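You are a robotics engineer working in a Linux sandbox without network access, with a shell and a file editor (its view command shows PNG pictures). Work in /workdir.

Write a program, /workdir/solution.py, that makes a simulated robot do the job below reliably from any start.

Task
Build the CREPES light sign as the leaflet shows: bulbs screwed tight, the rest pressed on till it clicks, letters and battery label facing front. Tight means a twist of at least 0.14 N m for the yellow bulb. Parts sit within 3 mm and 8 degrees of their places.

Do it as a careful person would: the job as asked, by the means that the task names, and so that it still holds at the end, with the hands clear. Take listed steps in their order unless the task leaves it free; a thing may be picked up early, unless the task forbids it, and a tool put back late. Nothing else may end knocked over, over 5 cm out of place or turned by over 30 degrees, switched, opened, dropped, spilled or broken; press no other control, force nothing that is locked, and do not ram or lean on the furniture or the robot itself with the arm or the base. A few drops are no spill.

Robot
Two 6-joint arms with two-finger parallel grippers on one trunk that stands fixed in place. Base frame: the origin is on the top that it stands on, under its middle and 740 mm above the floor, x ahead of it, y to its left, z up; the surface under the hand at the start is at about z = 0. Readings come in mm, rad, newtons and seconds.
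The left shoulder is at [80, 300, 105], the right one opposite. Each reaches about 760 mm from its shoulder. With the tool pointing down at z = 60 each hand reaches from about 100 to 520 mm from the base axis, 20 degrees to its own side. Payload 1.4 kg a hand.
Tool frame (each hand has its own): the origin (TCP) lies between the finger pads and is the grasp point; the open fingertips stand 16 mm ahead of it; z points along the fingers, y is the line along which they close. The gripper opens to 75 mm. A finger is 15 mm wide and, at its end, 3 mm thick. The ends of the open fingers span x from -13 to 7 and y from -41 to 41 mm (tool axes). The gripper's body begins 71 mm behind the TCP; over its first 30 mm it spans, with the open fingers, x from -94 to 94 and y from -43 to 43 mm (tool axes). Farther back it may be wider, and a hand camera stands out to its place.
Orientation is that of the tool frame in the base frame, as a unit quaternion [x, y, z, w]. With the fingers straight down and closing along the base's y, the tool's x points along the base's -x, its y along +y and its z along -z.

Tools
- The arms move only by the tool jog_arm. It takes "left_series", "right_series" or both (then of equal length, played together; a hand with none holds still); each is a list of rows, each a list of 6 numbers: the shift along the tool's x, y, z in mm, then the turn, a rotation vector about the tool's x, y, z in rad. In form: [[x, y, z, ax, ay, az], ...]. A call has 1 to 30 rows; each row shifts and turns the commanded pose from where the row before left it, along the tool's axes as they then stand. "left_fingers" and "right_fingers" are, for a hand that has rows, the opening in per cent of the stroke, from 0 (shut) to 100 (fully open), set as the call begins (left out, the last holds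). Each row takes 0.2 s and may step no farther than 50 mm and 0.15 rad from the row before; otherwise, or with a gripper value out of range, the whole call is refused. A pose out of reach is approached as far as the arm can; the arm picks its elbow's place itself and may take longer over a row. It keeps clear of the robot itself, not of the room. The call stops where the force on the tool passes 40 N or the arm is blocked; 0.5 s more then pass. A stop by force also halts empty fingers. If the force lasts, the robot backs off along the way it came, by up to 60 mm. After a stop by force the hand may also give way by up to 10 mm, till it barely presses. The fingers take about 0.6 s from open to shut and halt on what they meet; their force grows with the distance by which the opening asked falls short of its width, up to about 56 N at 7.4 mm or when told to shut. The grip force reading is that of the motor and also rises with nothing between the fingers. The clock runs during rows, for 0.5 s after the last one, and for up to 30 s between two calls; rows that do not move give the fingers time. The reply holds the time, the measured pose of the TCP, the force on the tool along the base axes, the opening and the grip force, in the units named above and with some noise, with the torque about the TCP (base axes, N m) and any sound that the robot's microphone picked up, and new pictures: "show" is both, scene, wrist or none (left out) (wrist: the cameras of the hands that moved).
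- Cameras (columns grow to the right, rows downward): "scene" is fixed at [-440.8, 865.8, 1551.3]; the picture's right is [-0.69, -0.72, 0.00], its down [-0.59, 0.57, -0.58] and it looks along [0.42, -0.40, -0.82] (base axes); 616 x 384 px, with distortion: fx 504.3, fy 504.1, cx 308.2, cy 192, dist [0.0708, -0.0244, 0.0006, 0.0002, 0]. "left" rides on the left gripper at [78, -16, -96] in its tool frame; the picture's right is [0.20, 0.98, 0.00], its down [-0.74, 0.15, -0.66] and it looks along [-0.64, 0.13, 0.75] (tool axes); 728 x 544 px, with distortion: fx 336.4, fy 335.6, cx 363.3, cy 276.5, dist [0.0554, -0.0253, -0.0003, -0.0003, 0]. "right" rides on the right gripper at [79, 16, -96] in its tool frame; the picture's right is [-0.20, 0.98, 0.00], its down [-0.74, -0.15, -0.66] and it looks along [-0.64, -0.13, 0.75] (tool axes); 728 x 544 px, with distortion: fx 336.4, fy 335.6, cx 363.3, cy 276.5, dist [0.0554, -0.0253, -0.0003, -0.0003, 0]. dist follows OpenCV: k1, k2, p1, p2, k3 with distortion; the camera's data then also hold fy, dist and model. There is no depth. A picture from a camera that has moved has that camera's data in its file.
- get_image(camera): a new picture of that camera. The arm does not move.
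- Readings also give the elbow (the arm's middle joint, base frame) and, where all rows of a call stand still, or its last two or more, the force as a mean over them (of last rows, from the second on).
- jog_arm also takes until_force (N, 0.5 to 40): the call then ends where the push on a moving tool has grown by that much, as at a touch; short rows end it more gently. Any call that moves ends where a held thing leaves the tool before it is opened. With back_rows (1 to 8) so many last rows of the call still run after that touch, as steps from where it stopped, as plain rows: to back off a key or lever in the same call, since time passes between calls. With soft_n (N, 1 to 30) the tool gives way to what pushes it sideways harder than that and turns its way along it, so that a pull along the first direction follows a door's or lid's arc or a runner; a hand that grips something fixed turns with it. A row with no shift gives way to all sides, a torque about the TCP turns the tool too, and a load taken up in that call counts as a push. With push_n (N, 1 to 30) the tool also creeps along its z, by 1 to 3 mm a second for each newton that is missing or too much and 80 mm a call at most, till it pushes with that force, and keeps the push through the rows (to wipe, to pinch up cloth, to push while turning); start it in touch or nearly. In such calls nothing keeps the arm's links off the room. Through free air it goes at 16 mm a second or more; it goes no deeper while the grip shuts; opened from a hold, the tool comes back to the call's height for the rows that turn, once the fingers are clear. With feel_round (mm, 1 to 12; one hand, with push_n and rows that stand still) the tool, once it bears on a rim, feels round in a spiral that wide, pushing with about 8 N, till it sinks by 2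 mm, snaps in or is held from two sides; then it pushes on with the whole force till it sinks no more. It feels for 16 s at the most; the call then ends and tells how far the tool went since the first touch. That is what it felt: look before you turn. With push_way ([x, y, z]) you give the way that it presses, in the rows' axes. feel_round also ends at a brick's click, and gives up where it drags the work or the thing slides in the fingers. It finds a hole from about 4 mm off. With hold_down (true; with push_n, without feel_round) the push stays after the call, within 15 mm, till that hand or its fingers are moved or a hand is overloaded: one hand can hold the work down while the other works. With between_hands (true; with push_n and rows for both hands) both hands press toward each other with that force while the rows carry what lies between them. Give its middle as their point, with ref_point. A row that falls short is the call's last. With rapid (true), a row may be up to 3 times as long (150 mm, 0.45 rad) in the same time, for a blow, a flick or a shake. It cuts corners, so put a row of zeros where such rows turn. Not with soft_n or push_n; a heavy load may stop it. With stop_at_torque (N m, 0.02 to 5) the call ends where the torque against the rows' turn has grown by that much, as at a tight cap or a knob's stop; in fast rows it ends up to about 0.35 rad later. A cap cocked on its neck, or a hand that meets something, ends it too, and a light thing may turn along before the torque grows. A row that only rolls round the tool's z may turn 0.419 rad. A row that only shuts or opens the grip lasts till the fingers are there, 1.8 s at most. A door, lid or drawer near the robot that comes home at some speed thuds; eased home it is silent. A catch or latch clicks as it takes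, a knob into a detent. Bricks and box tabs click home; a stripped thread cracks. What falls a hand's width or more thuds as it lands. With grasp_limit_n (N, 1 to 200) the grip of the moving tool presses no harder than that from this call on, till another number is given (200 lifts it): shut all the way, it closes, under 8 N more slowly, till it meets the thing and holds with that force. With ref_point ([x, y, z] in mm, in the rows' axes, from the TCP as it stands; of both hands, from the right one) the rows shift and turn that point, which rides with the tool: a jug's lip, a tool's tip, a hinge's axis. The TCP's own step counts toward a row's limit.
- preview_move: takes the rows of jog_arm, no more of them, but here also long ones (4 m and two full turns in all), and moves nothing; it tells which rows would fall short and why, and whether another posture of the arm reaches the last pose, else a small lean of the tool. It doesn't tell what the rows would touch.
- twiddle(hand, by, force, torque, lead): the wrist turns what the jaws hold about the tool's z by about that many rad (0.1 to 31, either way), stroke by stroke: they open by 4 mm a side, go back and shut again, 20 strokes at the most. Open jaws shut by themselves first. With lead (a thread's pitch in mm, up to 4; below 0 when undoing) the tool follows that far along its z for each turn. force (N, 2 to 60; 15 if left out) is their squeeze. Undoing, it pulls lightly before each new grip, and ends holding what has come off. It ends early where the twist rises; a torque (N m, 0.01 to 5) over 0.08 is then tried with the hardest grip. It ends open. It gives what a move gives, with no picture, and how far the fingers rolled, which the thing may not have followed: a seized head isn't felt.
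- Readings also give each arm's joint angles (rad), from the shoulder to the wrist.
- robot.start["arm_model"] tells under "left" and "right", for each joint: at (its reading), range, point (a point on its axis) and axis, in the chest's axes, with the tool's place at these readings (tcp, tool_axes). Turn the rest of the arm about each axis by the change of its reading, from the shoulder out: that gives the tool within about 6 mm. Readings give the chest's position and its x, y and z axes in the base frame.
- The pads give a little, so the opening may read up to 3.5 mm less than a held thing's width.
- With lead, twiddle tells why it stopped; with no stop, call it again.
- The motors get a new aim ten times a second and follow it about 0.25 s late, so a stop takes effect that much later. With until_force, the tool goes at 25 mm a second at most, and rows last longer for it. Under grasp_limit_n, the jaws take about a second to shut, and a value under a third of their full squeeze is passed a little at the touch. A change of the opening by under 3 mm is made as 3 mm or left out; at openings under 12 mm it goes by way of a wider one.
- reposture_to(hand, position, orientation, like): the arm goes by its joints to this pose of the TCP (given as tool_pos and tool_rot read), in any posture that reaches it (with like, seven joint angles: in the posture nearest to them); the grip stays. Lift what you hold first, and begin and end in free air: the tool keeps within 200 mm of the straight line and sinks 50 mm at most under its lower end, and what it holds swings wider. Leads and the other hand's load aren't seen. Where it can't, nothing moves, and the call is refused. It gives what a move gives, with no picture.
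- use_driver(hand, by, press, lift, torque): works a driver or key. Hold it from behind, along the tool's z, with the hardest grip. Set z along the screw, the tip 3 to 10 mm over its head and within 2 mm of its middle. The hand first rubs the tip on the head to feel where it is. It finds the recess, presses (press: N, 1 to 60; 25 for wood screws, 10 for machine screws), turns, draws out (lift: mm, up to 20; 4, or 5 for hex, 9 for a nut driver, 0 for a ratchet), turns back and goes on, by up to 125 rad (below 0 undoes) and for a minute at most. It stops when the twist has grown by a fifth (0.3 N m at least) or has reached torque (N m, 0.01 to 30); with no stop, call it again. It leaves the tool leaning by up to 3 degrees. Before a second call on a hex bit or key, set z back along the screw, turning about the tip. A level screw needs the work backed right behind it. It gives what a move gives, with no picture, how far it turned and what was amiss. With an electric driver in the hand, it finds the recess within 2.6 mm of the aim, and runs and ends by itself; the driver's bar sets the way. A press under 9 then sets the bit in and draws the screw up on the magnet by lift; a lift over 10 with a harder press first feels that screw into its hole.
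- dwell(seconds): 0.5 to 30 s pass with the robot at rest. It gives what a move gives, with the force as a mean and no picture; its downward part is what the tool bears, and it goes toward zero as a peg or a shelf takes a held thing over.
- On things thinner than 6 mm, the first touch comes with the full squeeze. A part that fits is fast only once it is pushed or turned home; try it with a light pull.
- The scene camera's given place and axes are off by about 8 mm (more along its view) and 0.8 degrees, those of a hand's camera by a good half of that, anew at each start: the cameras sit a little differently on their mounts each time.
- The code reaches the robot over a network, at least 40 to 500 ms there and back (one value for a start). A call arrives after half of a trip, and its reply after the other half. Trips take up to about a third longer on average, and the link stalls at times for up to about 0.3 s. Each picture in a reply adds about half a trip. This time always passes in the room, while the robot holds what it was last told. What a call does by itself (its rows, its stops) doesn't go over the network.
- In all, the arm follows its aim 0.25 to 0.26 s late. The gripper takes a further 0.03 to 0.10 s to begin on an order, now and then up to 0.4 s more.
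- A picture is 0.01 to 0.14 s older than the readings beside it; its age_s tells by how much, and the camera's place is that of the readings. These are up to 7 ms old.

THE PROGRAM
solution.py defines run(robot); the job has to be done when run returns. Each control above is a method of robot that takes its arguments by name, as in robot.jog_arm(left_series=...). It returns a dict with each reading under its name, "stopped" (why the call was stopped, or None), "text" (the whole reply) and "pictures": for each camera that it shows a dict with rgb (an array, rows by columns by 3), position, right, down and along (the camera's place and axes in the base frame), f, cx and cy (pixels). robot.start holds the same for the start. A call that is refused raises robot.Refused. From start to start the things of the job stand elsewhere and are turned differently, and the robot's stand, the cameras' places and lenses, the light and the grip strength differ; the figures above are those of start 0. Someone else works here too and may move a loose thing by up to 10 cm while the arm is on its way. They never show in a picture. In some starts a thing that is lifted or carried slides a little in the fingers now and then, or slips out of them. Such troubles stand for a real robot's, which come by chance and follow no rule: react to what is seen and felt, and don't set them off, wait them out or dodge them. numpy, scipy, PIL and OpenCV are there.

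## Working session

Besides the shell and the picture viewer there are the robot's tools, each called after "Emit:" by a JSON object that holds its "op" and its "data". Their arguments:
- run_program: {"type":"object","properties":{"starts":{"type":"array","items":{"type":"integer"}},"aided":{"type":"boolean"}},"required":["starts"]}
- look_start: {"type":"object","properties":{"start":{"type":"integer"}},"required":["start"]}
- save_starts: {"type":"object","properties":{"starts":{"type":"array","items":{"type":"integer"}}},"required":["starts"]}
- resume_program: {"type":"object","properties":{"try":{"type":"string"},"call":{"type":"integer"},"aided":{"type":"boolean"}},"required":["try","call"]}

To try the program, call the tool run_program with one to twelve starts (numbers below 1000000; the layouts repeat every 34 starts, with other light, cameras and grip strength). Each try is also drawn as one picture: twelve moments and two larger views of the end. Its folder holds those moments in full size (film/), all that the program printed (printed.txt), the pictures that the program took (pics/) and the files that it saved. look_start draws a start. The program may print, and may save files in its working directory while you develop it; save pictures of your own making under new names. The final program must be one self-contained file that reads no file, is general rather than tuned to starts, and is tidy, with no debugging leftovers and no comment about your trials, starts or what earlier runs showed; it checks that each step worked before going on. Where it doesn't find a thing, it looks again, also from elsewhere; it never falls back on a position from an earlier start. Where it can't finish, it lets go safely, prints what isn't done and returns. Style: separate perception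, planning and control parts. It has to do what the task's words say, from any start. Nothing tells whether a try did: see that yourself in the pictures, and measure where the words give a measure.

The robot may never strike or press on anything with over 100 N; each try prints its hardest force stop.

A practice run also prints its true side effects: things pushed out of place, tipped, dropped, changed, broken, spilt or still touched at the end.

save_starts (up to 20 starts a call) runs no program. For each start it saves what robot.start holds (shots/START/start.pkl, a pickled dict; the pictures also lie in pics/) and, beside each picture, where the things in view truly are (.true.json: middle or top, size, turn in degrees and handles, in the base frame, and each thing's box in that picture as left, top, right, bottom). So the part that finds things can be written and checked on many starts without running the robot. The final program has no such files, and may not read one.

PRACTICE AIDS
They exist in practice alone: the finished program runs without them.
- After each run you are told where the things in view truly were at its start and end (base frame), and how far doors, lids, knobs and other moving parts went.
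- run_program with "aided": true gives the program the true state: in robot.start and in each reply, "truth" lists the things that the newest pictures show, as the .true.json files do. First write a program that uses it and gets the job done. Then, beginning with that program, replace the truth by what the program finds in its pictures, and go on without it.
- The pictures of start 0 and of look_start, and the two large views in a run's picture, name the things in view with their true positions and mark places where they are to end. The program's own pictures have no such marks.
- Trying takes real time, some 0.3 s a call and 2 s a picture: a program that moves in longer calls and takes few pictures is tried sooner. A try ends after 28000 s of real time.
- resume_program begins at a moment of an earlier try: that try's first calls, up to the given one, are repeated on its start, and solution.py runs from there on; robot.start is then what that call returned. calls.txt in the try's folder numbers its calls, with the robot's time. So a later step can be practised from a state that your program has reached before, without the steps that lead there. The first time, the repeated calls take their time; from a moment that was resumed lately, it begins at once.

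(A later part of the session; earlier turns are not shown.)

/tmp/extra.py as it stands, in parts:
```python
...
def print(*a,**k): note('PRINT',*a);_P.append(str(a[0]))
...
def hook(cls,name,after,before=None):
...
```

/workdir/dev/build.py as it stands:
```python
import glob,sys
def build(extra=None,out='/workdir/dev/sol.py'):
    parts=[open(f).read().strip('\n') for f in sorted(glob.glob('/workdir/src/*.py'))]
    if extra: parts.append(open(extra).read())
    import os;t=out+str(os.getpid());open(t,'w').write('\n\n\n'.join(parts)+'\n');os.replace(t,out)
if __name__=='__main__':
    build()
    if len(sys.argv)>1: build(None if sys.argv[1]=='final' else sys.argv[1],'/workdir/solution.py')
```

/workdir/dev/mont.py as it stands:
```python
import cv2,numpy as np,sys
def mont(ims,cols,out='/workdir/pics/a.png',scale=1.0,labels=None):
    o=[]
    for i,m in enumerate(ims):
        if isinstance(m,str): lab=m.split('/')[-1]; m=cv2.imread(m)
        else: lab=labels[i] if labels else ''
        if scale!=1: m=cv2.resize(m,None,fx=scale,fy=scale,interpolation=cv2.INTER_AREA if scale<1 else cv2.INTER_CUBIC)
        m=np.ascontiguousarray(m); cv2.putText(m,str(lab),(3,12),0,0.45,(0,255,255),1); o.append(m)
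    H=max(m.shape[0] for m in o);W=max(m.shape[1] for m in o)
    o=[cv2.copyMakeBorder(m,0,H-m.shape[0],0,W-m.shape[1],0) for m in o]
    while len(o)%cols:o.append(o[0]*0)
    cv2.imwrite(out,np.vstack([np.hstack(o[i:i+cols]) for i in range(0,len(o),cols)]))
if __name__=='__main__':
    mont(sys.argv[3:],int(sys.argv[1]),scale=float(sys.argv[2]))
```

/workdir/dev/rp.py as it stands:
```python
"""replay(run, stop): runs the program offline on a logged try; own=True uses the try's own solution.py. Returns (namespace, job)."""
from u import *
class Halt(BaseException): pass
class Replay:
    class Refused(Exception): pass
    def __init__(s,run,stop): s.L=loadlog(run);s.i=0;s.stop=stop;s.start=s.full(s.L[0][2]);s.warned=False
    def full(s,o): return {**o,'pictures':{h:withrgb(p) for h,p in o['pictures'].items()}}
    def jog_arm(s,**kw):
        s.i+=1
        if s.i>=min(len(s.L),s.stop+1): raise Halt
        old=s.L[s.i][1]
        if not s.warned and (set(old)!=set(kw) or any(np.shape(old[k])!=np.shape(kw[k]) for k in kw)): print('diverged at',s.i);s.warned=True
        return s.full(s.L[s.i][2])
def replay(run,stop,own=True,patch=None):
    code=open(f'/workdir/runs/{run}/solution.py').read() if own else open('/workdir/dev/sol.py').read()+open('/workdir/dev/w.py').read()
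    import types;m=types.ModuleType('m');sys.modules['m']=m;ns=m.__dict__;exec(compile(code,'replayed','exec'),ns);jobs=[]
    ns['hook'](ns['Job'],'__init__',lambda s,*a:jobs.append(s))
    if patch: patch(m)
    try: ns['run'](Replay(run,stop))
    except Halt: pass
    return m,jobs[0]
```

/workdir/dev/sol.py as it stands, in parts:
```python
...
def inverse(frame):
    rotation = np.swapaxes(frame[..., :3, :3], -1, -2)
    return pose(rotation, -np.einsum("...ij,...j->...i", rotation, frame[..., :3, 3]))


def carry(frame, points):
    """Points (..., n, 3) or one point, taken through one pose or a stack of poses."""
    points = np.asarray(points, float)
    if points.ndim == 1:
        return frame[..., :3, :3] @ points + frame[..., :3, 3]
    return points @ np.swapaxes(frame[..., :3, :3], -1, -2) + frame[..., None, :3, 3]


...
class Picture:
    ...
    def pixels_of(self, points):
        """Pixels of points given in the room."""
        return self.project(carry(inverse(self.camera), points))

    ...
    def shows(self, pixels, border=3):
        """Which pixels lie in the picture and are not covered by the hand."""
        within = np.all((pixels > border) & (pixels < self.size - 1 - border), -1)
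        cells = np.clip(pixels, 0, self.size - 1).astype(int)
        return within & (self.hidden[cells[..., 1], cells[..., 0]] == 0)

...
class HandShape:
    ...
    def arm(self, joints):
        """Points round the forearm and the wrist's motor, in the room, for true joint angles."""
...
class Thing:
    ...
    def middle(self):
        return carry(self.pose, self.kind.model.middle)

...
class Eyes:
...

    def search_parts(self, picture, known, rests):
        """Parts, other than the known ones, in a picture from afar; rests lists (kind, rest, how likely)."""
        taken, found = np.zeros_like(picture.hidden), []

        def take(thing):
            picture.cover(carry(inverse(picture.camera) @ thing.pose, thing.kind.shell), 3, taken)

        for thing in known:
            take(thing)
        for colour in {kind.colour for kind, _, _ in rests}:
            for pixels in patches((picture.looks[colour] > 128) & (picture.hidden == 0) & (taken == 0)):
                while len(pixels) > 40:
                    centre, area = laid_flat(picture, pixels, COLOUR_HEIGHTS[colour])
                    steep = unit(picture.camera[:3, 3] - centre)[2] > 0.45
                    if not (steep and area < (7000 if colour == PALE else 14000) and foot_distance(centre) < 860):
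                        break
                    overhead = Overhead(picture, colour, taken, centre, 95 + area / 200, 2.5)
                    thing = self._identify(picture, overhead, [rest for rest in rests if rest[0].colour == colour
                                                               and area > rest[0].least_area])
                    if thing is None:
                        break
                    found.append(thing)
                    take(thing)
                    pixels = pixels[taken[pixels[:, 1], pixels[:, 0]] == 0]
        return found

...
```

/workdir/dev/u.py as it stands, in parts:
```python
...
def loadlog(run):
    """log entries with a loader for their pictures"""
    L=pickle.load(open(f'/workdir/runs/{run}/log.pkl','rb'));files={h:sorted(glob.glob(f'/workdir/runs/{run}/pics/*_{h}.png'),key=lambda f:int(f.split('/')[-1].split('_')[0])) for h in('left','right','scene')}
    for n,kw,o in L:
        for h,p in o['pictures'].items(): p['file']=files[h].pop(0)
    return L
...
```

View /workdir/pics/a.png

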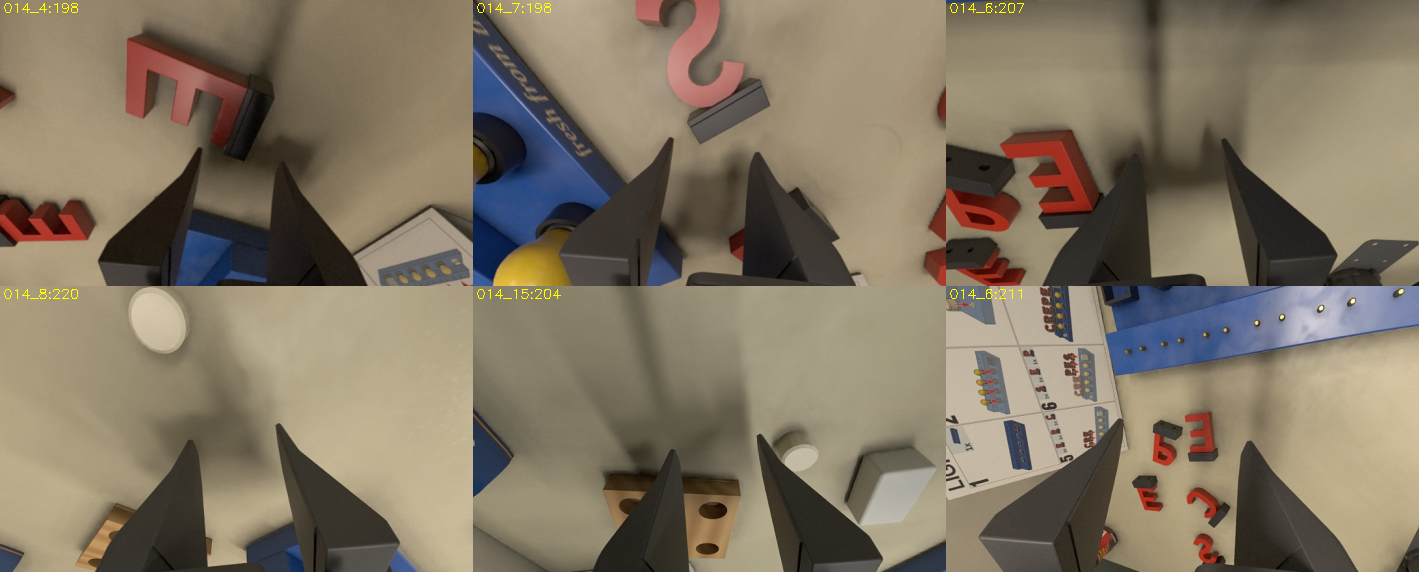

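```bash
cd /workdir/dev; cat > crops.py <<'EOF'
"""crops.py run x y z first last: crops round a place in all pictures that hold it"""
from u import *
run=sys.argv[1];P=np.array([float(a) for a in sys.argv[2:5]]);a,b=map(int,sys.argv[5:7]);L=loadlog(run);ims=[];lab=[]
for i,(n,kw,o) in enumerate(L[:b+1]):
  for h,p in o['pictures'].items():
    if h=='scene' or i<a: continue
    R=np.array([p['right'],p['down'],p['along']]);c=R@(P-p['position'])
    if c[2]<30: continue
    x,y=c[:2]/c[2]*p['f']+[p['cx'],p['cy']]
    if 0<x<728 and 0<y<435:
        im=cv2.copyMakeBorder(cv2.imread(p['file']),80,80,80,80,0);ims.append(np.uint8(255*(im[int(y):int(y)+160,int(x):int(x)+160]/255.)**.8));lab.append('%d%s %d'%(i,h[0],norm(c)))
k=max(1,len(ims)//40+1);print(len(ims));mont(ims[::k],10,scale=.85,labels=lab[::k])
EOF
python3 crops.py 014_start11 171 400 13 0 545; grep -E "things .|DONE" ../runs/014_start11/notes.txt | cut -c1-100 | tr '\n' ';'
```

```text
64
19 78s things E(445,379)1.4 bul(481,-197)1.3 bul(438,-259)1.2 bul(499,-302)1.1 bul(542,-240)1.0 bat(;22 103s things R(302,502)0.6;78 269s DONE bulb 1;121 391s DONE bulb 2;165 515s DONE bulb 3;207 632s DONE bulb 4;209 641s things kno(224,-237)0.4;233 701s DONE knob;258 769s DONE battery;298 893s DONE letter 1 (C);331 984s DONE letter 2 (R);353 1056s DONE letter 3 (E);385 1155s DONE letter 4 (P);417 1239s DONE letter 5 (E);535 1752s things S(165,403)0.4;557 1807s DONE letter 6 (S);
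```

View /workdir/pics/a.png

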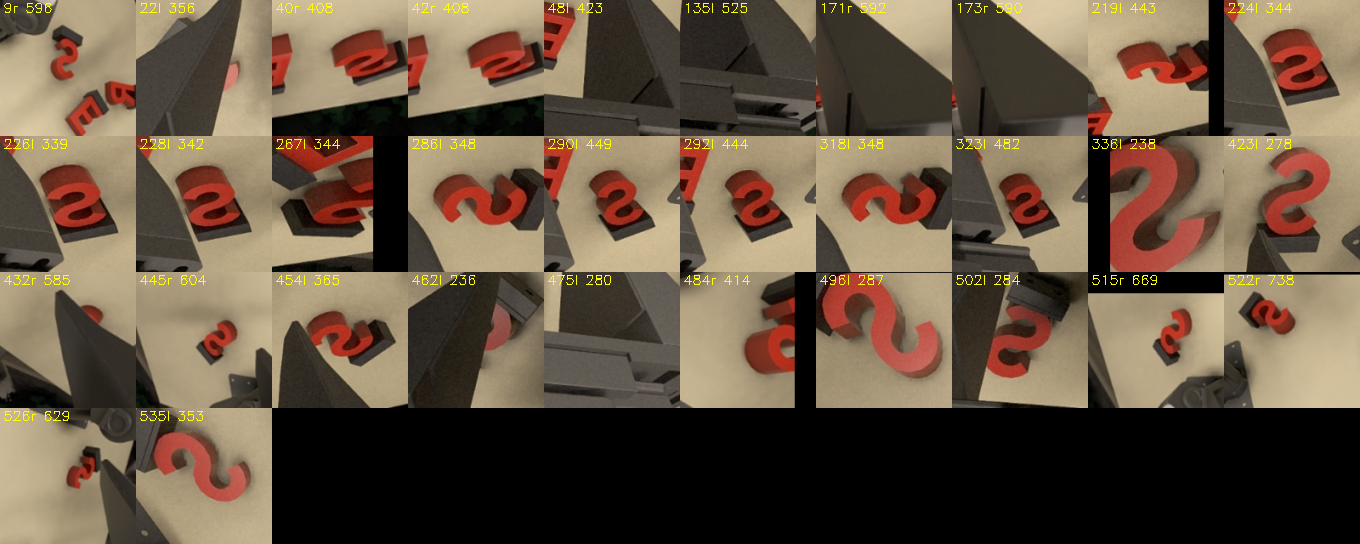

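```bash
cd /workdir/dev; cat > t5.py <<'EOF'
from rp import *
import sol
run,stop=sys.argv[1],int(sys.argv[2]);P=np.array([float(a) for a in sys.argv[3:6]]);out=[]
def patch(m):
    def show(s,r,b,p,known,rests):
        px=p.pixels_of(P)
        if 0<px[0]<728 and 0<px[1]<435 and carry(inverse(p.camera),P)[2]>0:
            print(m._S['i'],p.arm.hand,'hidden' if not p.shows(px) else '',[(t.kind.name,t.middle.round(),round(float(t.credit),2)) for t in r if norm(t.middle-P)<70],{k.name for k,_,_ in rests},flush=True)
    m.hook(m.Eyes,'search_parts',show)
m,job=replay(run,stop,patch=patch)
EOF
(timeout 570 python3 t5.py 014_start4 260 568 -603 15 > /tmp/d1 2>&1 &); timeout 570 python3 t5.py 014_start11 540 171 400 13; cat /tmp/d1
```

```text
19 right  [('S', array([164., 403.,  12.]), 0.07)] {'C', 'S', 'knob', 'E', 'R', 'bulb', 'battery', 'P'}
19 right  [('S', array([170., 403.,  13.]), 0.02)] {'C', 'S', 'knob', 'E', 'R', 'bulb', 'battery', 'P'}
22 left hidden [] {'knob', 'S', 'R'}
423 left  [('S', array([167., 403.,  14.]), 0.17)] {'S'}
427 right  [('S', array([167., 404.,  11.]), 0.19)] {'S'}
432 right hidden [] {'S'}
434 left hidden [] {'S'}
445 right  [('S', array([164., 402.,  12.]), 0.16)] {'S'}
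447 right hidden [] {'S'}
454 left  [('S', array([167., 406.,  14.]), 0.08)] {'S'}
456 right  [('S', array([166., 406.,  13.]), 0.13)] {'S'}
462 left hidden [] {'S'}
472 right  [('S', array([171., 406.,  12.]), 0.17)] {'S'}
475 left hidden [] {'S'}
483 right  [('S', array([165., 407.,  13.]), 0.1)] {'S'}
484 right  [] {'S'}
493 right  [] {'S'}
496 left  [('S', array([165., 404.,  16.]), 0.1)] {'S'}
499 right  [('S', array([170., 402.,  12.]), 0.03)] {'S'}
502 left  [('S', array([164., 401.,  14.]), 0.21)] {'S'}
510 right  [] {'S'}
515 right  [('S', array([167., 398.,  11.]), 0.15)] {'S'}
521 right  [('S', array([167., 403.,  11.]), 0.06)] {'S'}
522 right  [('S', array([175., 396.,   9.]), 0.07)] {'S'}
524 left hidden [('S', array([165., 404.,  14.]), 0.03)] {'S'}
526 right  [] {'S'}
530 right  [] {'S'}
535 left  [('S', array([165., 404.,  16.]), 0.43)] {'S'}
540 1767s real 167.47 cpu 168.57 6 prints, last: ['letter 6 (S): no S was found']
22 left  [] {'bulb', 'battery', 'P', 'E', 'R', 'C', 'S', 'knob'}
22 left  [] {'bulb', 'battery', 'P', 'E', 'R', 'C', 'S', 'knob'}
22 right  [] {'bulb', 'battery', 'P', 'E', 'R', 'C', 'S', 'knob'}
22 right  [] {'bulb', 'battery', 'P', 'E', 'R', 'C', 'S', 'knob'}
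208 left  [] {'knob'}
218 right  [('knob', array([ 575., -590.,   10.]), 0.13)] {'knob'}
225 left  [('knob', array([ 581., -591.,   11.]), 0.09)] {'knob'}
228 right  [('knob', array([ 576., -586.,   10.]), 0.19)] {'knob'}
238 left  [] {'knob'}
242 right  [] {'knob'}
247 right hidden [] {'knob'}
251 right hidden [('knob', array([ 575., -593.,   11.]), 0.02)] {'knob'}
253 left  [] {'knob'}
257 right  [('knob', array([ 577., -588.,   10.]), 0.41)] {'knob'}
260 832s real 110.51 cpu 109.91 4 prints, last: ['knob: no knob was found']
```

```bash
cd /workdir; ls; wc -l src/*.py; ls runs | tail -30
```

```text
dev
pics
runs
shots
solution.py
src
start0
    13 src/00_head.py
   162 src/10_geometry.py
   192 src/20_solids.py
   117 src/30_parts.py
   235 src/40_vision.py
    74 src/42_search.py
   110 src/45_calibration.py
   167 src/55_grips.py
   143 src/60_space.py
   120 src/65_transfers.py
   126 src/66_strokes.py
    55 src/67_views.py
   194 src/70_rig.py
   278 src/75_eyes.py
   123 src/78_room.py
   230 src/80_moves.py
   191 src/81_scout.py
    97 src/82_fitting.py
    75 src/85_screwing.py
    90 src/86_plans.py
   166 src/90_job.py
  2958 total
009_start3
009_start5
010_start0
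011_start22
012_start0
012_start1
012_start13
012_start22
012_start3
012_start5
013_start0
013_start13
013_start22
013_start3
013_start5
013_start9
014_start1
014_start10
014_start11
014_start12
014_start14
014_start15
014_start16
014_start2
014_start4
014_start6
014_start7
014_start8
sol013.py
sol014.py
```

```bash
cd /workdir; cat src/90*.py
```

```text
# ----------------------------------------------------------------------------------------------
# The job
# ----------------------------------------------------------------------------------------------

MOST_MOVES = 28


class Job:
    """The leaflet's steps, each tried anew from what is seen till it is done."""

    def __init__(self, robot):
        self.rig, self.kinds, self.random = Rig(robot), kit(), np.random.default_rng(0)
        self.eyes = Eyes(self.rig, self.kinds)
        self.room = Room(self.rig.calibration, self.eyes.base)
        self.mover = Mover(self.rig, self.eyes, self.room)
        self.scout = Scout(self.mover, self.random)
        self.fitter = Fitter(self.mover)
        self.screwer = Screwer(self.fitter)
        self.strategist = Strategist(self.room, self.kinds, self.mover.reaches, self.random)

    def open_seats(self):
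        return [seat for seat in self.room.seats if not any(thing.seated and thing.seat is seat for thing in self.room.things)]

    def build(self):
        self.scout.survey()
        base = self.rig.calibration.base
        bulbs = np.mean([thing.middle for thing in self.scout.find(self.kinds["bulb"])] or [base[:3, 3]], 0)
        foot = ARM_FOOT * [1, np.sign(bulbs[1]), 1]
        sockets = sorted(self.room.seats[:len(SOCKETS)], key=lambda seat: -norm((base @ seat.frame)[:3, 3] - foot))
        for seat in sockets + self.room.seats[len(SOCKETS):]:
            if seat in (sockets[0], self.room.seats[-len(WORD)]):
                self.look_ahead()
            self.fill(seat)

    def attempt(self, name, step, *arguments):
        """Does a step; after a setback, gets ready to go on."""
        try:
            step(*arguments)
        except Setback as setback:
            print(f"{name}: {setback}")
            self.strategist.daring += 1
            if isinstance(setback, BaseAstray):
                self.scout.find_base()
            self.put_away()

    def look_ahead(self):
        """Moves the parts that the growing sign would hem in."""
        for _ in range(3):
            self.scout.find_lost()
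            for thing in list(self.room.things):
                if thing in self.room.things and not thing.seat and thing.kind.name != "bulb" and self.strategist.gets_hemmed_in(thing):
                    self.attempt(thing.kind.name, self.move_aside, thing, self.rig.calibration.base[:3, 3])

    def fill(self, seat):
        self.strategist.daring = 0
        for _ in range(MOST_MOVES):
            self.attempt(seat.name, self.advance, seat)
            if seat not in self.open_seats():
                return

    def advance(self, seat):
        """Brings a part one move nearer to being fast in a seat."""
        things = self.scout.find(self.kinds[seat.kind])
        if not things:
            raise Setback(f"no {seat.kind} was found")
        things = [thing for thing in things if thing.seat is seat] or things
        if seat.kind == "bulb" and things[0].seat is seat:
            self.screwer.screw_tight(things[0])
            return
        if seat.kind == "battery" and not things[0].oriented and (things[0].upright or label_shows(things[0].pose)):
            self.scout.read_label(things[0])
        thing, chain = self.strategist.to_seat(things, seat)
        if chain:
            self.transfer(thing, chain[0])
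        else:
            self.make_reachable(thing, seat)

    def transfer(self, thing, transfer):
        lift = lift_at(thing)
        self.mover.take(thing, transfer)
        self.deliver(transfer.station, transfer.target, lift)

    def deliver(self, station, target, lift):
        """Brings the held part to a pose at a station and leaves it there."""
        if station.seat is None:
            self.mover.carry_over(target, lift, station.lift + 10.0)
            self.mover.put_down(target)
        elif station.seat.kind == "bulb":
            self.screwer.set_in(station.seat, self.fitter.approach(station.seat, target, lift))
        else:
            self.fitter.press_home(station.seat, self.fitter.approach(station.seat, target, lift))

    def move_aside(self, thing, place):
        """Carries or draws a part away from a place, if that can be done; returns whether it was."""
        transfer = self.strategist.aside(thing, place)
        if transfer:
            self.transfer(thing, transfer)
            return True
        return self.draw(thing)

    def draw(self, thing, anyhow=False):
        drag = self.strategist.drag(thing, anyhow)
        if drag:
            self.mover.drag(thing, drag)
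        return drag is not None

    def make_reachable(self, thing, seat):
        """With no chain of transfers: draws the part to a better place, looks for free space, or clears some."""
        self.strategist.daring += 1
        at_hand = good_grips(self.mover.reaches(thing), thing.kind, thing.pose) > 0
        if not at_hand and self.draw(thing):
            return
        place = (self.rig.calibration.base @ seat.frame)[:3, 3] if at_hand else thing.middle
        points = table_points(place, 200.0, 20)
        unseen = self.room.unexplained()[map_cells(points)] > LEVELS[1]
        if unseen.any() and len(thing.views) < 2 + self.strategist.daring // 5:
            self.scout.look_round(Wish(points[unseen], 300.0, tried=thing.views))
        elif not any(self.move_aside(other, place) for other in self.strategist.neighbours(thing, place)):
            self.draw(thing, anyhow=True)

    def put_away(self):
        """After a setback: sets a held part down wherever that can be done."""
        hold = self.mover.hold
        if hold is None or not self.mover.lift_clear():
            return
        thing, places = hold.thing, []
        reach, gap = self.mover.reach(hold.arm, thing), opening_for(hold.grip.width)
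        stations = self.strategist.layovers(thing)
        if thing.kind.name == "bulb" and abs(thing.pose[2, 3] - BLOCK_FLOOR) < 8.0:
            stations.append(Station(thing.pose @ SPINS, 24.0, 1.5))
        for station in stations:
            tools = hold.tool_for(station.poses)
            room = np.minimum(reach.room(tools), reach.room(shift(0, 0, station.lift) @ tools))
            for index in np.flatnonzero(room > 0.05):
                if reach.clearance(tools[index], gap) > 3.0:
                    travel = np.abs(reach.joints(tools[index]) - hold.arm.joints).max()
                    places.append((station.cost[index] + 0.3 * travel - min(room[index], 0.2), station, station.poses[index]))
        for _, station, target in sorted(places, key=lambda place: place[0])[:12]:
            try:
                self.deliver(station, target, 0.0)
            except Setback as setback:
                print(f"{thing.kind.name}: {setback}")
            if self.mover.hold is None:
                thing.shunned.append((hold.arm.hand, hold.grip))
                return
        self.mover.abandon()

    def finish(self):
        for arm in self.rig.arms.values():
            try:
                self.mover.park(arm)
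            except Setback:
                self.mover.rise(arm, TALLEST)
        if self.open_seats():
            print("Not done: " + ", ".join(seat.name for seat in self.open_seats()))
        else:
            print("The sign is built.")


def run(robot):
    job = Job(robot)
    try:
        job.build()
    except Setback as setback:
        print(f"Stopped: {setback}")
    job.finish()
```

```bash
cd /workdir; cat src/80*.py src/81*.py
```

```text
# ----------------------------------------------------------------------------------------------
# Control: taking, carrying and putting down
# ----------------------------------------------------------------------------------------------

PARKED = np.array([-0.5, -0.35, 1.2, 1.45, np.pi / 2, 0.0])
DRAG_PRESS, DRAG_FRICTION = 8.0, 0.4


class NoWay(Setback):
    """No free way was found, and nothing has moved."""


@dataclass
class Hold:
    """A part in a hand: its pose in the tool frame as it was gripped, and as it was last seen."""
    arm: Arm
    thing: Thing
    grip: Grip
    gripped: np.ndarray
    in_tool: np.ndarray

    @property
    def pose(self):
        return self.arm.tool @ self.in_tool

    def tool_for(self, frame):
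        return frame @ inverse(self.in_tool)


class Mover:
    """Moves the arms and the parts about without touching anything else."""

    def __init__(self, rig, eyes, room):
        self.rig, self.eyes, self.room = rig, eyes, room
        self.hold = None

    def reach(self, arm, *without, coming=()):
        """What an arm can do while the other is parked, leaving some parts out of account."""
        heights = self.room.heights(without, coming)
        parked, points, _ = arm_chain(OTHER[arm.hand], PARKED)
        for x, y, _ in np.linspace(points[2], parked[:3, 3], 5):
            stamp_column(heights, x, y, 85, WALL)
        return Reach(arm.shape, self.rig.calibration, Terrain(heights))

    def reaches(self, *without, coming=()):
        return {hand: self.reach(arm, *without, coming=coming) for hand, arm in self.rig.arms.items()}

    def move(self, arm, ends, gap=None, look=False, **options):
        """Runs through row ends that should meet nothing."""
        stopped = arm.jog(ends + ends[-1:] * look, gap, look, **options)
        if look and not stopped and arm.astray(ends[-1]):
            arm.resume()
            stopped = "it fell short" if apart(arm.reading, ends[-1])[0] > 20.0 else None
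        self.checked(stopped)

    def checked(self, stopped=None):
        """Makes sure that a held part is still there and that the last move was not stopped."""
        hold = self.hold
        if hold and hold.arm.gap < 0.45 * hold.grip.width:
            hold.thing.pose, hold.thing.dropped, self.hold = hold.pose, True, None
            self.room.lose(hold.thing)
            raise Setback(f"the {hold.thing.kind.name} slipped out of the fingers")
        if stopped:
            raise Setback(f"a move was cut short: {stopped}")

    def travel(self, arm, joints, gap=None, first=(), look=True):
        """Goes through the row ends of first, then by a free way to the joint angles."""
        hold = self.hold if self.hold and self.hold.arm is arm else None
        start = arm_joints(arm.hand, first[-1]) if len(first) else arm.joints
        load = carry(hold.in_tool, hold.thing.kind.shell) if hold else None
        path = self.reach(arm, hold and hold.thing).route(start, joints, max(arm.gap, gap or 0.0), load)
        if path is None:
            raise NoWay(f"no free way for the {arm.hand} arm")
        self.move(arm, [*first, *arm.way(path)], gap, look)
        arm.aim = blend(arm.aim, arm.reading, 0.75)

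    def rise(self, arm, height):
        """Raises the hand straight up, if it is lower than that."""
        reach, steps = self.reach(arm), np.arange(0.0, height - arm.tool[2, 3], 10.0)
        if len(steps) > 1:
            arm.jog(arm.way(np.array([reach.raised(arm.joints, step) for step in steps])))

    def park(self, arm):
        if np.abs(arm.joints - PARKED)[:5].max() > 0.1:
            self.travel(arm, np.append(PARKED[:5], np.clip(arm.joints[5], -1.0, 1.0)), look=False)

    def working_arm(self, hand):
        self.park(self.rig.arms[OTHER[hand]])
        return self.rig.arms[hand]

    def bring(self, arm, tool, within, tries=2):
        """Corrects the aim till the tool is that near a pose; returns how far off it stays."""
        for _ in range(tries):
            distance, angle = apart(arm.tool, tool)
            if distance < within and angle < within / 80 or distance > 9.0 or arm.strained:
                break
            arm.correct(tool)
        return apart(arm.tool, tool)[0]

    def back_off(self, arm, gap=None, look=False):
        """Opens the fingers, if asked, and draws the hand back along itself."""
        if gap is not None:
            arm.grip(gap)
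        here = arm.tool
        ends = arm.line(here, self.reach(arm).eased(here @ shift(0, 0, -BACK_OFF)), STEADY)
        arm.jog(ends + ends[-1:] * look, look=look)

    def come_near(self, hand, thing, source, tool, gap):
        """Goes to just behind a tool pose at a part and measures the part; returns the arm and that pose anew."""
        arm = self.working_arm(hand)
        reach = self.reach(arm, thing)
        self.travel(arm, reach.joints(reach.eased(tool @ shift(0, 0, -BACK_OFF))), gap)
        found = self.sight(arm, thing, source)
        corrected = thing.pose @ inverse(source) @ tool
        distance, angle = apart(tool, corrected)
        if distance > 16 or angle > 0.25 or reach.room(corrected) < -0.01 or reach.clearance(corrected, gap) < 0.0:
            raise Setback(f"the {thing.kind.name} does not lie as was thought")
        return arm, found @ inverse(source) @ tool

    def sight(self, arm, thing, source):
        """Measures a resting part from nearby and makes sure what it is; returns its pose as this arm sees it."""
        picture, kind = self.eyes.picture(arm), thing.kind
        others = [(other.kind.model, other.pose) for other in self.room.things if other is not thing]
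        fit, found = self.eyes.find_nearby(picture, kind, source, others + [(self.eyes.base, self.rig.calibration.base)])
        face_on = abs(unit(picture.camera[:3, 3] - thing.middle) @ source[:3, 1]) > 0.55
        if kind.colour == RED and fit.count > 20 and face_on and thing.credit < np.inf:
            self.room.rename(thing, self.eyes.likeliest_letter(picture, kind, found))
            if thing.kind is not kind:
                raise Setback(f"the {kind.name} has turned out to be the {thing.kind.name}")
        if fit.support < 0.4 or fit.count < 20:
            self.room.lose(thing)
            raise Setback(f"the {kind.name} is not where it was")
        if abs(source[2, 3] - nearest_rest(kind, source)[0][2, 3]) < 8:
            self.eyes.learn(picture, fit, at_height(found, nearest_rest(kind, source)[0]))
        found = nearest_rest(kind, picture.camera @ fit.seen_from)[1]
        thing.pose = at_height(found, source)
        return found

    def take(self, thing, transfer):
        """Goes to a part, measures it from nearby and grips it."""
        grip, gap = transfer.grip, opening_for(transfer.grip.width)
        thing.shunned.append((transfer.hand, grip))
        arm, tool = self.come_near(transfer.hand, thing, transfer.source, transfer.source @ grip.tool, gap)
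        over = self.reach(arm).eased(tool @ shift(0, 0, -0.75 * BACK_OFF))
        stopped = arm.jog(arm.line(arm.tool, over, SLOW) + arm.line(over, tool, (12.0, 0.04)))
        if not stopped and self.bring(arm, tool, 1.8) < 5.0:
            arm.grip(0.0, grasp_limit_n=thing.kind.squeeze)
            if abs(arm.gap - grip.width + 1.0) < 5.0:
                astray = to_step(inverse(arm.tool) @ tool) * ([1, 0, 1, 1, 1, 1] if thing.kind.name == "bulb" else
                                                               [1, 0, 1, 0, 1, 0])
                in_tool = from_step(astray) @ inverse(grip.tool)
                self.hold, thing.seat = Hold(arm, thing, grip, in_tool, in_tool), None
                return
        self.back_off(arm, gap)
        raise Setback(f"the {thing.kind.name} was not gripped")

    def regard(self, picture):
        """Measures anew how the held part sits in the fingers, and whether it has slid."""
        hold = self.hold
        hold.in_tool, slid = self.eyes.find_held(picture, hold.thing.kind, hold.gripped)
        if slid:
            hold.gripped = hold.in_tool

    def lift_clear(self):
        """Raises the held part straight up, out of what it may be caught in; returns whether it is still held."""
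        hold = self.hold
        self.rise(hold.arm, hold.arm.tool[2, 3] + np.clip(125.0 - carry(hold.pose, hold.thing.kind.shell)[:, 2].min(), 0.0, 45.0))
        try:
            self.regard(self.eyes.picture(hold.arm))
            self.checked()
        except Setback as setback:
            print(setback)
        return self.hold is not None

    def carry_over(self, target, lift, over, spare=0.0):
        """Lifts the held part and brings it to that high over a pose, or up to spare higher if there is room."""
        hold, first = self.hold, []
        arm, here, reach = hold.arm, hold.arm.tool, self.reach(hold.arm, hold.thing)
        if lift:
            first += arm.line(here, shift(0, 0, lift) @ here, SLOW)
            first += arm.line(shift(0, 0, lift) @ here, reach.eased(shift(0, 0, lift + 15) @ here), STEADY)
        for height in over + np.linspace(spare, 0.0, 1 + int(spare / 8)):
            tool = reach.eased(hold.tool_for(shift(0, 0, height) @ target))
            if reach.room(tool) > -0.02 and reach.clearance(tool, arm.gap) > LEAST_CLEARANCE:
                break
        self.travel(arm, reach.joints(tool), first=first)

    def put_down(self, target):
        """Sets the held part, which hangs just over a place on the table, down there."""
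        hold, arm = self.hold, self.hold.arm
        self.regard(self.eyes.picture(arm))
        tool, reach = hold.tool_for(shift(0, 0, -1.5) @ target), self.reach(arm, hold.thing)
        if reach.room(tool) < -0.03 or reach.clearance(tool, opening_for(hold.grip.width)) < -6.0:
            raise NoWay(f"the {hold.thing.kind.name} has slid too far to be put down there")
        over = reach.eased(shift(0, 0, 10) @ tool)
        arm.jog(arm.line(arm.tool, over, SLOW) + arm.line(over, tool, (5.0, 0.03)))
        self.checked()
        self.let_go(shift(*(hold.pose - target)[:2, 3], 0) @ target, opening_for(hold.grip.width))

    def abandon(self):
        """Lowers the held part till it meets something, and lets go of it there."""
        hold, arm = self.hold, self.hold.arm
        height = max(carry(hold.pose, hold.thing.kind.shell)[:, 2].min(), 1.0)
        arm.jog(arm.line(arm.tool, shift(0, 0, -height) @ arm.tool, SLOW), until_force=10.0)
        self.let_go(hold.pose, opening_for(hold.grip.width))
        hold.thing.dropped = True
        self.room.lose(hold.thing)

    def let_go(self, frame, gap, seat=None):
        hold, self.hold = self.hold, None
        hold.thing.pose, hold.thing.seat, hold.thing.shunned = frame, seat, []
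        self.room.follow_base()
        self.back_off(hold.arm, gap)

    def drag(self, thing, drag):
        """Presses the shut fingertips on a part, draws it along the table, and measures it where it ends up."""
        arm, tool = self.come_near(drag.hand, thing, thing.pose, drag.tool, 0.0)
        over = shift(0, 0, 12) @ tool
        slide = pose(position=np.outer(np.linspace(0, 1, 2 + int(norm(drag.pull) / 10)), drag.pull) - 2.5 * UP) @ tool
        forces = DRAG_PRESS * (np.outer(ramp(np.arange(len(slide)), 0, 2), DRAG_FRICTION * unit(drag.pull)) - UP)
        pressed = [arm_pose(arm.hand, arm.joints_for(step) + arm.bearing(step, step[:3, 3], force))
                   for step, force in zip(slide, forces)]
        stopped = arm.jog(arm.line(arm.tool, over, SLOW) + paced(np.array([arm.as_read(over), pressed[0]]), (6.0, 0.03))
                          + pressed[:1] + pressed + pressed[-1:])
        thing.pose, thing.shunned = shift(*(arm.tool - tool)[:2, 3], 0) @ thing.pose, []
        here, reach = arm.tool, self.reach(arm, thing)
        over = reach.eased(shift(0, 0, 14) @ here)
        self.move(arm, arm.line(here, over, SLOW) + arm.line(over, reach.eased(over @ shift(0, 0, -25)), STEADY), look=True)
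        self.sight(arm, thing, thing.pose)
        self.checked(stopped)
# ----------------------------------------------------------------------------------------------
# Control: looking round
# ----------------------------------------------------------------------------------------------

LEAST_CREDIT = 0.22


def table_points(centre, radius, spacing):
    points = np.mgrid[70:830:spacing, -640:641:spacing, 15:16].reshape(3, -1).T.astype(float)
    return points[(foot_distance(points) < 760) & (np.linalg.norm((points - centre)[:, :2], axis=1) < radius)]


class Scout:
    """Takes the cameras to where they can see the table, the base and the parts."""

    def __init__(self, mover, random):
        self.mover, self.rig, self.eyes, self.room = mover, mover.rig, mover.eyes, mover.room
        self.table = Wish(table_points(np.zeros(3), np.inf, 50), 420.0)
        for arm in self.rig.arms.values():
            self.eyes.find_mount(arm)
        self.finders = {hand: ViewFinder(hand, arm.mount, random) for hand, arm in self.rig.arms.items()}

    def look(self, wish, hands=HANDS):
        """A list with the picture from the best view that can be reached, or an empty one."""
        hands = [hand for hand in hands if not self.mover.hold or self.mover.hold.arm.hand != hand]
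        views = [view for hand in hands for view in
                 self.finders[hand].ranked(self.mover.reach(self.rig.arms[hand]), self.rig.arms[hand].joints, wish)]
        for _, hand, joints in sorted(views, key=lambda view: -view[0]):
            wish.tried.append((hand, joints))
            try:
                self.mover.travel(self.mover.working_arm(hand), joints, STROKE)
            except Setback:
                continue
            if self.rig.arms[hand].mount_support < 0.7:
                self.eyes.find_mount(self.rig.arms[hand])
            picture = self.eyes.picture(self.rig.arms[hand])
            shown = wish.quality(picture.camera[None])[0] * picture.shows(picture.pixels_of(wish.points))
            wish.weights = wish.weights * (1 - 0.8 * shown)
            return [picture]
        return []

    def survey(self):
        """Finds the base, calibrates both arms on it, and maps the parts and the obstacles."""
        pictures = []
        for arm in self.rig.arms.values():
            self.mover.rise(arm, TALLEST + 50)
        for hand in HANDS[:1] * 4 + HANDS[1:] * 4:
            pictures += self.look(self.table, [hand])
        for _ in range(8):
            self._sight_base(pictures)
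            if self.rig.calibration.sightings:
                break
            pictures += self.look(self.table)
        else:
            raise Setback("the sign's base was not found")
        for hand in reversed(HANDS):
            pictures += self._calibrate(hand, 380.0, 2)
        self._map(pictures, {})
        for hand in HANDS:
            pictures += self._calibrate(hand, 230.0, max(self._sightings(hand) + 2, 4))
        self._map(pictures, self._study(pictures))
        for _ in range(5):
            if any(map(self.room.lacks, self.eyes.kinds.values())):
                self.look_round(self.table)

    def _sightings(self, hand):
        return sum(sighting.hand == hand for sighting in self.rig.calibration.sightings)

    def _sight_base(self, pictures):
        for picture in sorted(pictures, key=lambda picture: -np.sum(picture.looks[BLUE] > 128)):
            fit = self.eyes.search_base(self.eyes.placed(picture))
            if fit:
                self.eyes.learn(picture, fit)

    def _base_wish(self, distance):
        places = np.array(list(product((-250, -195, -70, 70, 195, 250), (-40, 45), [45])), float)
        return Wish(carry(self.rig.calibration.base, places), distance)

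    def find_base(self):
        """Finds the base anew when it is not where it was."""
        wish = self._base_wish(380.0)
        for picture in (picture for _ in range(5) for picture in self.look(wish)):
            fit, wish.weights = self.eyes.search_base(picture), 1.0
            if fit:
                distance, angle = apart(self.rig.calibration.base, picture.camera @ fit.seen_from)
                if distance > 7.0 or angle > 0.04:
                    self.rig.calibration.release_base()
                self.eyes.learn(picture, fit)
                self.room.follow_base()
                return

    def _calibrate(self, hand, distance, count):
        """Views the base till a hand has sighted it so many times."""
        wish, pictures = self._base_wish(distance), []
        while self._sightings(hand) < count and len(pictures) < 4:
            wish.weights = 1.0
            new = self.look(wish, [hand])
            if not new:
                break
            self._sight_base(new)
            pictures += new
        return pictures

    def _map(self, pictures, finds, afresh=True):
        if afresh:
            self.room.forget_space()
        for picture in pictures:
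            if self._sightings(picture.arm.hand):
                self.room.carve(self.eyes.placed(picture), self.eyes.empty_above(picture, finds.get(picture, [])))

    def _study(self, pictures, any_rest=False):
        """Enters the lacking parts that pictures agree on; returns what each picture showed of them."""
        rests = []
        for kind in filter(self.room.lacks, self.eyes.kinds.values()):
            lost = [thing for thing in self.room.lost if thing.kind is kind]
            usual = [nearest_rest(kind, thing.pose)[0] for thing in lost] or kind.rests[:1]
            anyhow = any_rest or any(thing.dropped for thing in lost)
            odds = [(rest, 1.0 if any(rest is other for other in usual) else 0.8 * anyhow) for rest in kind.rests]
            rests += [(kind, rest, likely) for rest, likely in odds if likely]
        groups, finds = [], {}
        for picture in pictures:
            for thing in self.eyes.search_parts(self.eyes.placed(picture), self.room.things, rests):
                group = [group for group in groups if group[0][1].kind.colour == thing.kind.colour
                         and np.linalg.norm(group[0][1].middle - thing.middle) < 35]
                groups += [] if group else [[]]
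                (group or groups[-1:])[0].append((picture, thing))
        votes = [(sum(thing.credit for _, thing in group if thing.kind is kind), group, kind)
                 for group in groups for kind in self.eyes.kinds.values()]
        for vote, group, kind in sorted(votes, key=lambda vote: -vote[0]):
            if vote > LEAST_CREDIT and group and self.room.lacks(kind):
                best = max((thing for _, thing in group if thing.kind is kind), key=lambda thing: thing.credit)
                best.pose[2, 3], best.credit = nearest_rest(kind, best.pose)[0][2, 3], vote
                self.room.enter(best)
                while group:
                    picture, thing = group.pop()
                    finds.setdefault(picture, []).append(thing)
        return finds

    def _study_seats(self, picture):
        """Enters the parts that have gone astray and stand on a seat of theirs."""
        for kind in {thing.kind.name: thing.kind for thing in self.room.lost}.values():
            for seat in self.room.empty_seats(kind):
                place = self.rig.calibration.base @ seat.frame
                height = self.eyes.find_on_seat(picture, kind, seat, place)
                if height is not None and self.room.lacks(kind):
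                    self.room.enter(Thing(kind, place @ shift(0, 0, height), seat=seat))

    def look_round(self, wish, any_rest=False):
        """Takes one more view and enters what it shows of lacking parts and of free space."""
        pictures = self.look(wish)
        for picture in pictures:
            self._study_seats(picture)
        finds = self._study(pictures, any_rest)
        for picture in pictures:
            known = [thing for thing in self.room.things if not thing.seated and self.eyes.confirms(picture, thing)]
            self._map([picture], {picture: finds.get(picture, []) + known}, afresh=False)

    def find_lost(self):
        """Looks for the parts that have gone astray, round where they last were."""
        while self.room.lost:
            thing = self.room.lost[0]
            for arm in self.rig.arms.values():
                self.mover.rise(arm, 125.0)
            near, far = (Wish(table_points(thing.middle, radius, radius / 5), 1.1 * radius + 130) for radius in (130, 260))
            for count, wish in enumerate([near] * 3 + [far] * 3):
                if thing in self.room.lost:
                    self.look_round(wish, any_rest=count > 0)
            self.room.lost = [other for other in self.room.lost if other.kind is not thing.kind]

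    def find(self, kind):
        """Looks over the table till a loose part of a kind is known, and returns those known."""
        self.find_lost()
        for count in range(12):
            if self.room.loose(kind):
                break
            self.look_round(self.table, any_rest=count % 3 == 2)
        return self.room.loose(kind)

    def read_label(self, thing):
        """Looks at the battery till its label tells its front and top; else the label is on the side not seen."""
        for side in (-1, -1, 1, 1) if thing.upright else (-1, -1):
            face = carry(thing.pose, list(product((-15, 15), [14 * side], (10, 40, 70))))
            if not thing.oriented:
                wish = Wish(face, 210.0, side * thing.pose[:3, 1], tried=thing.views)
                for picture in self.look(wish):
                    fit, frame = self.eyes.find_nearby(picture, thing.kind, thing.pose)
                    labelled = self.eyes.read_label(picture, frame if fit.support > 0.4 else thing.pose)
                    if labelled is not None:
                        thing.pose, thing.oriented = at_height(labelled, nearest_rest(thing.kind, labelled)[0]), True
        if not thing.oriented and label_shows(thing.pose):
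            thing.pose = thing.pose @ pose(turn(2, np.pi))
```

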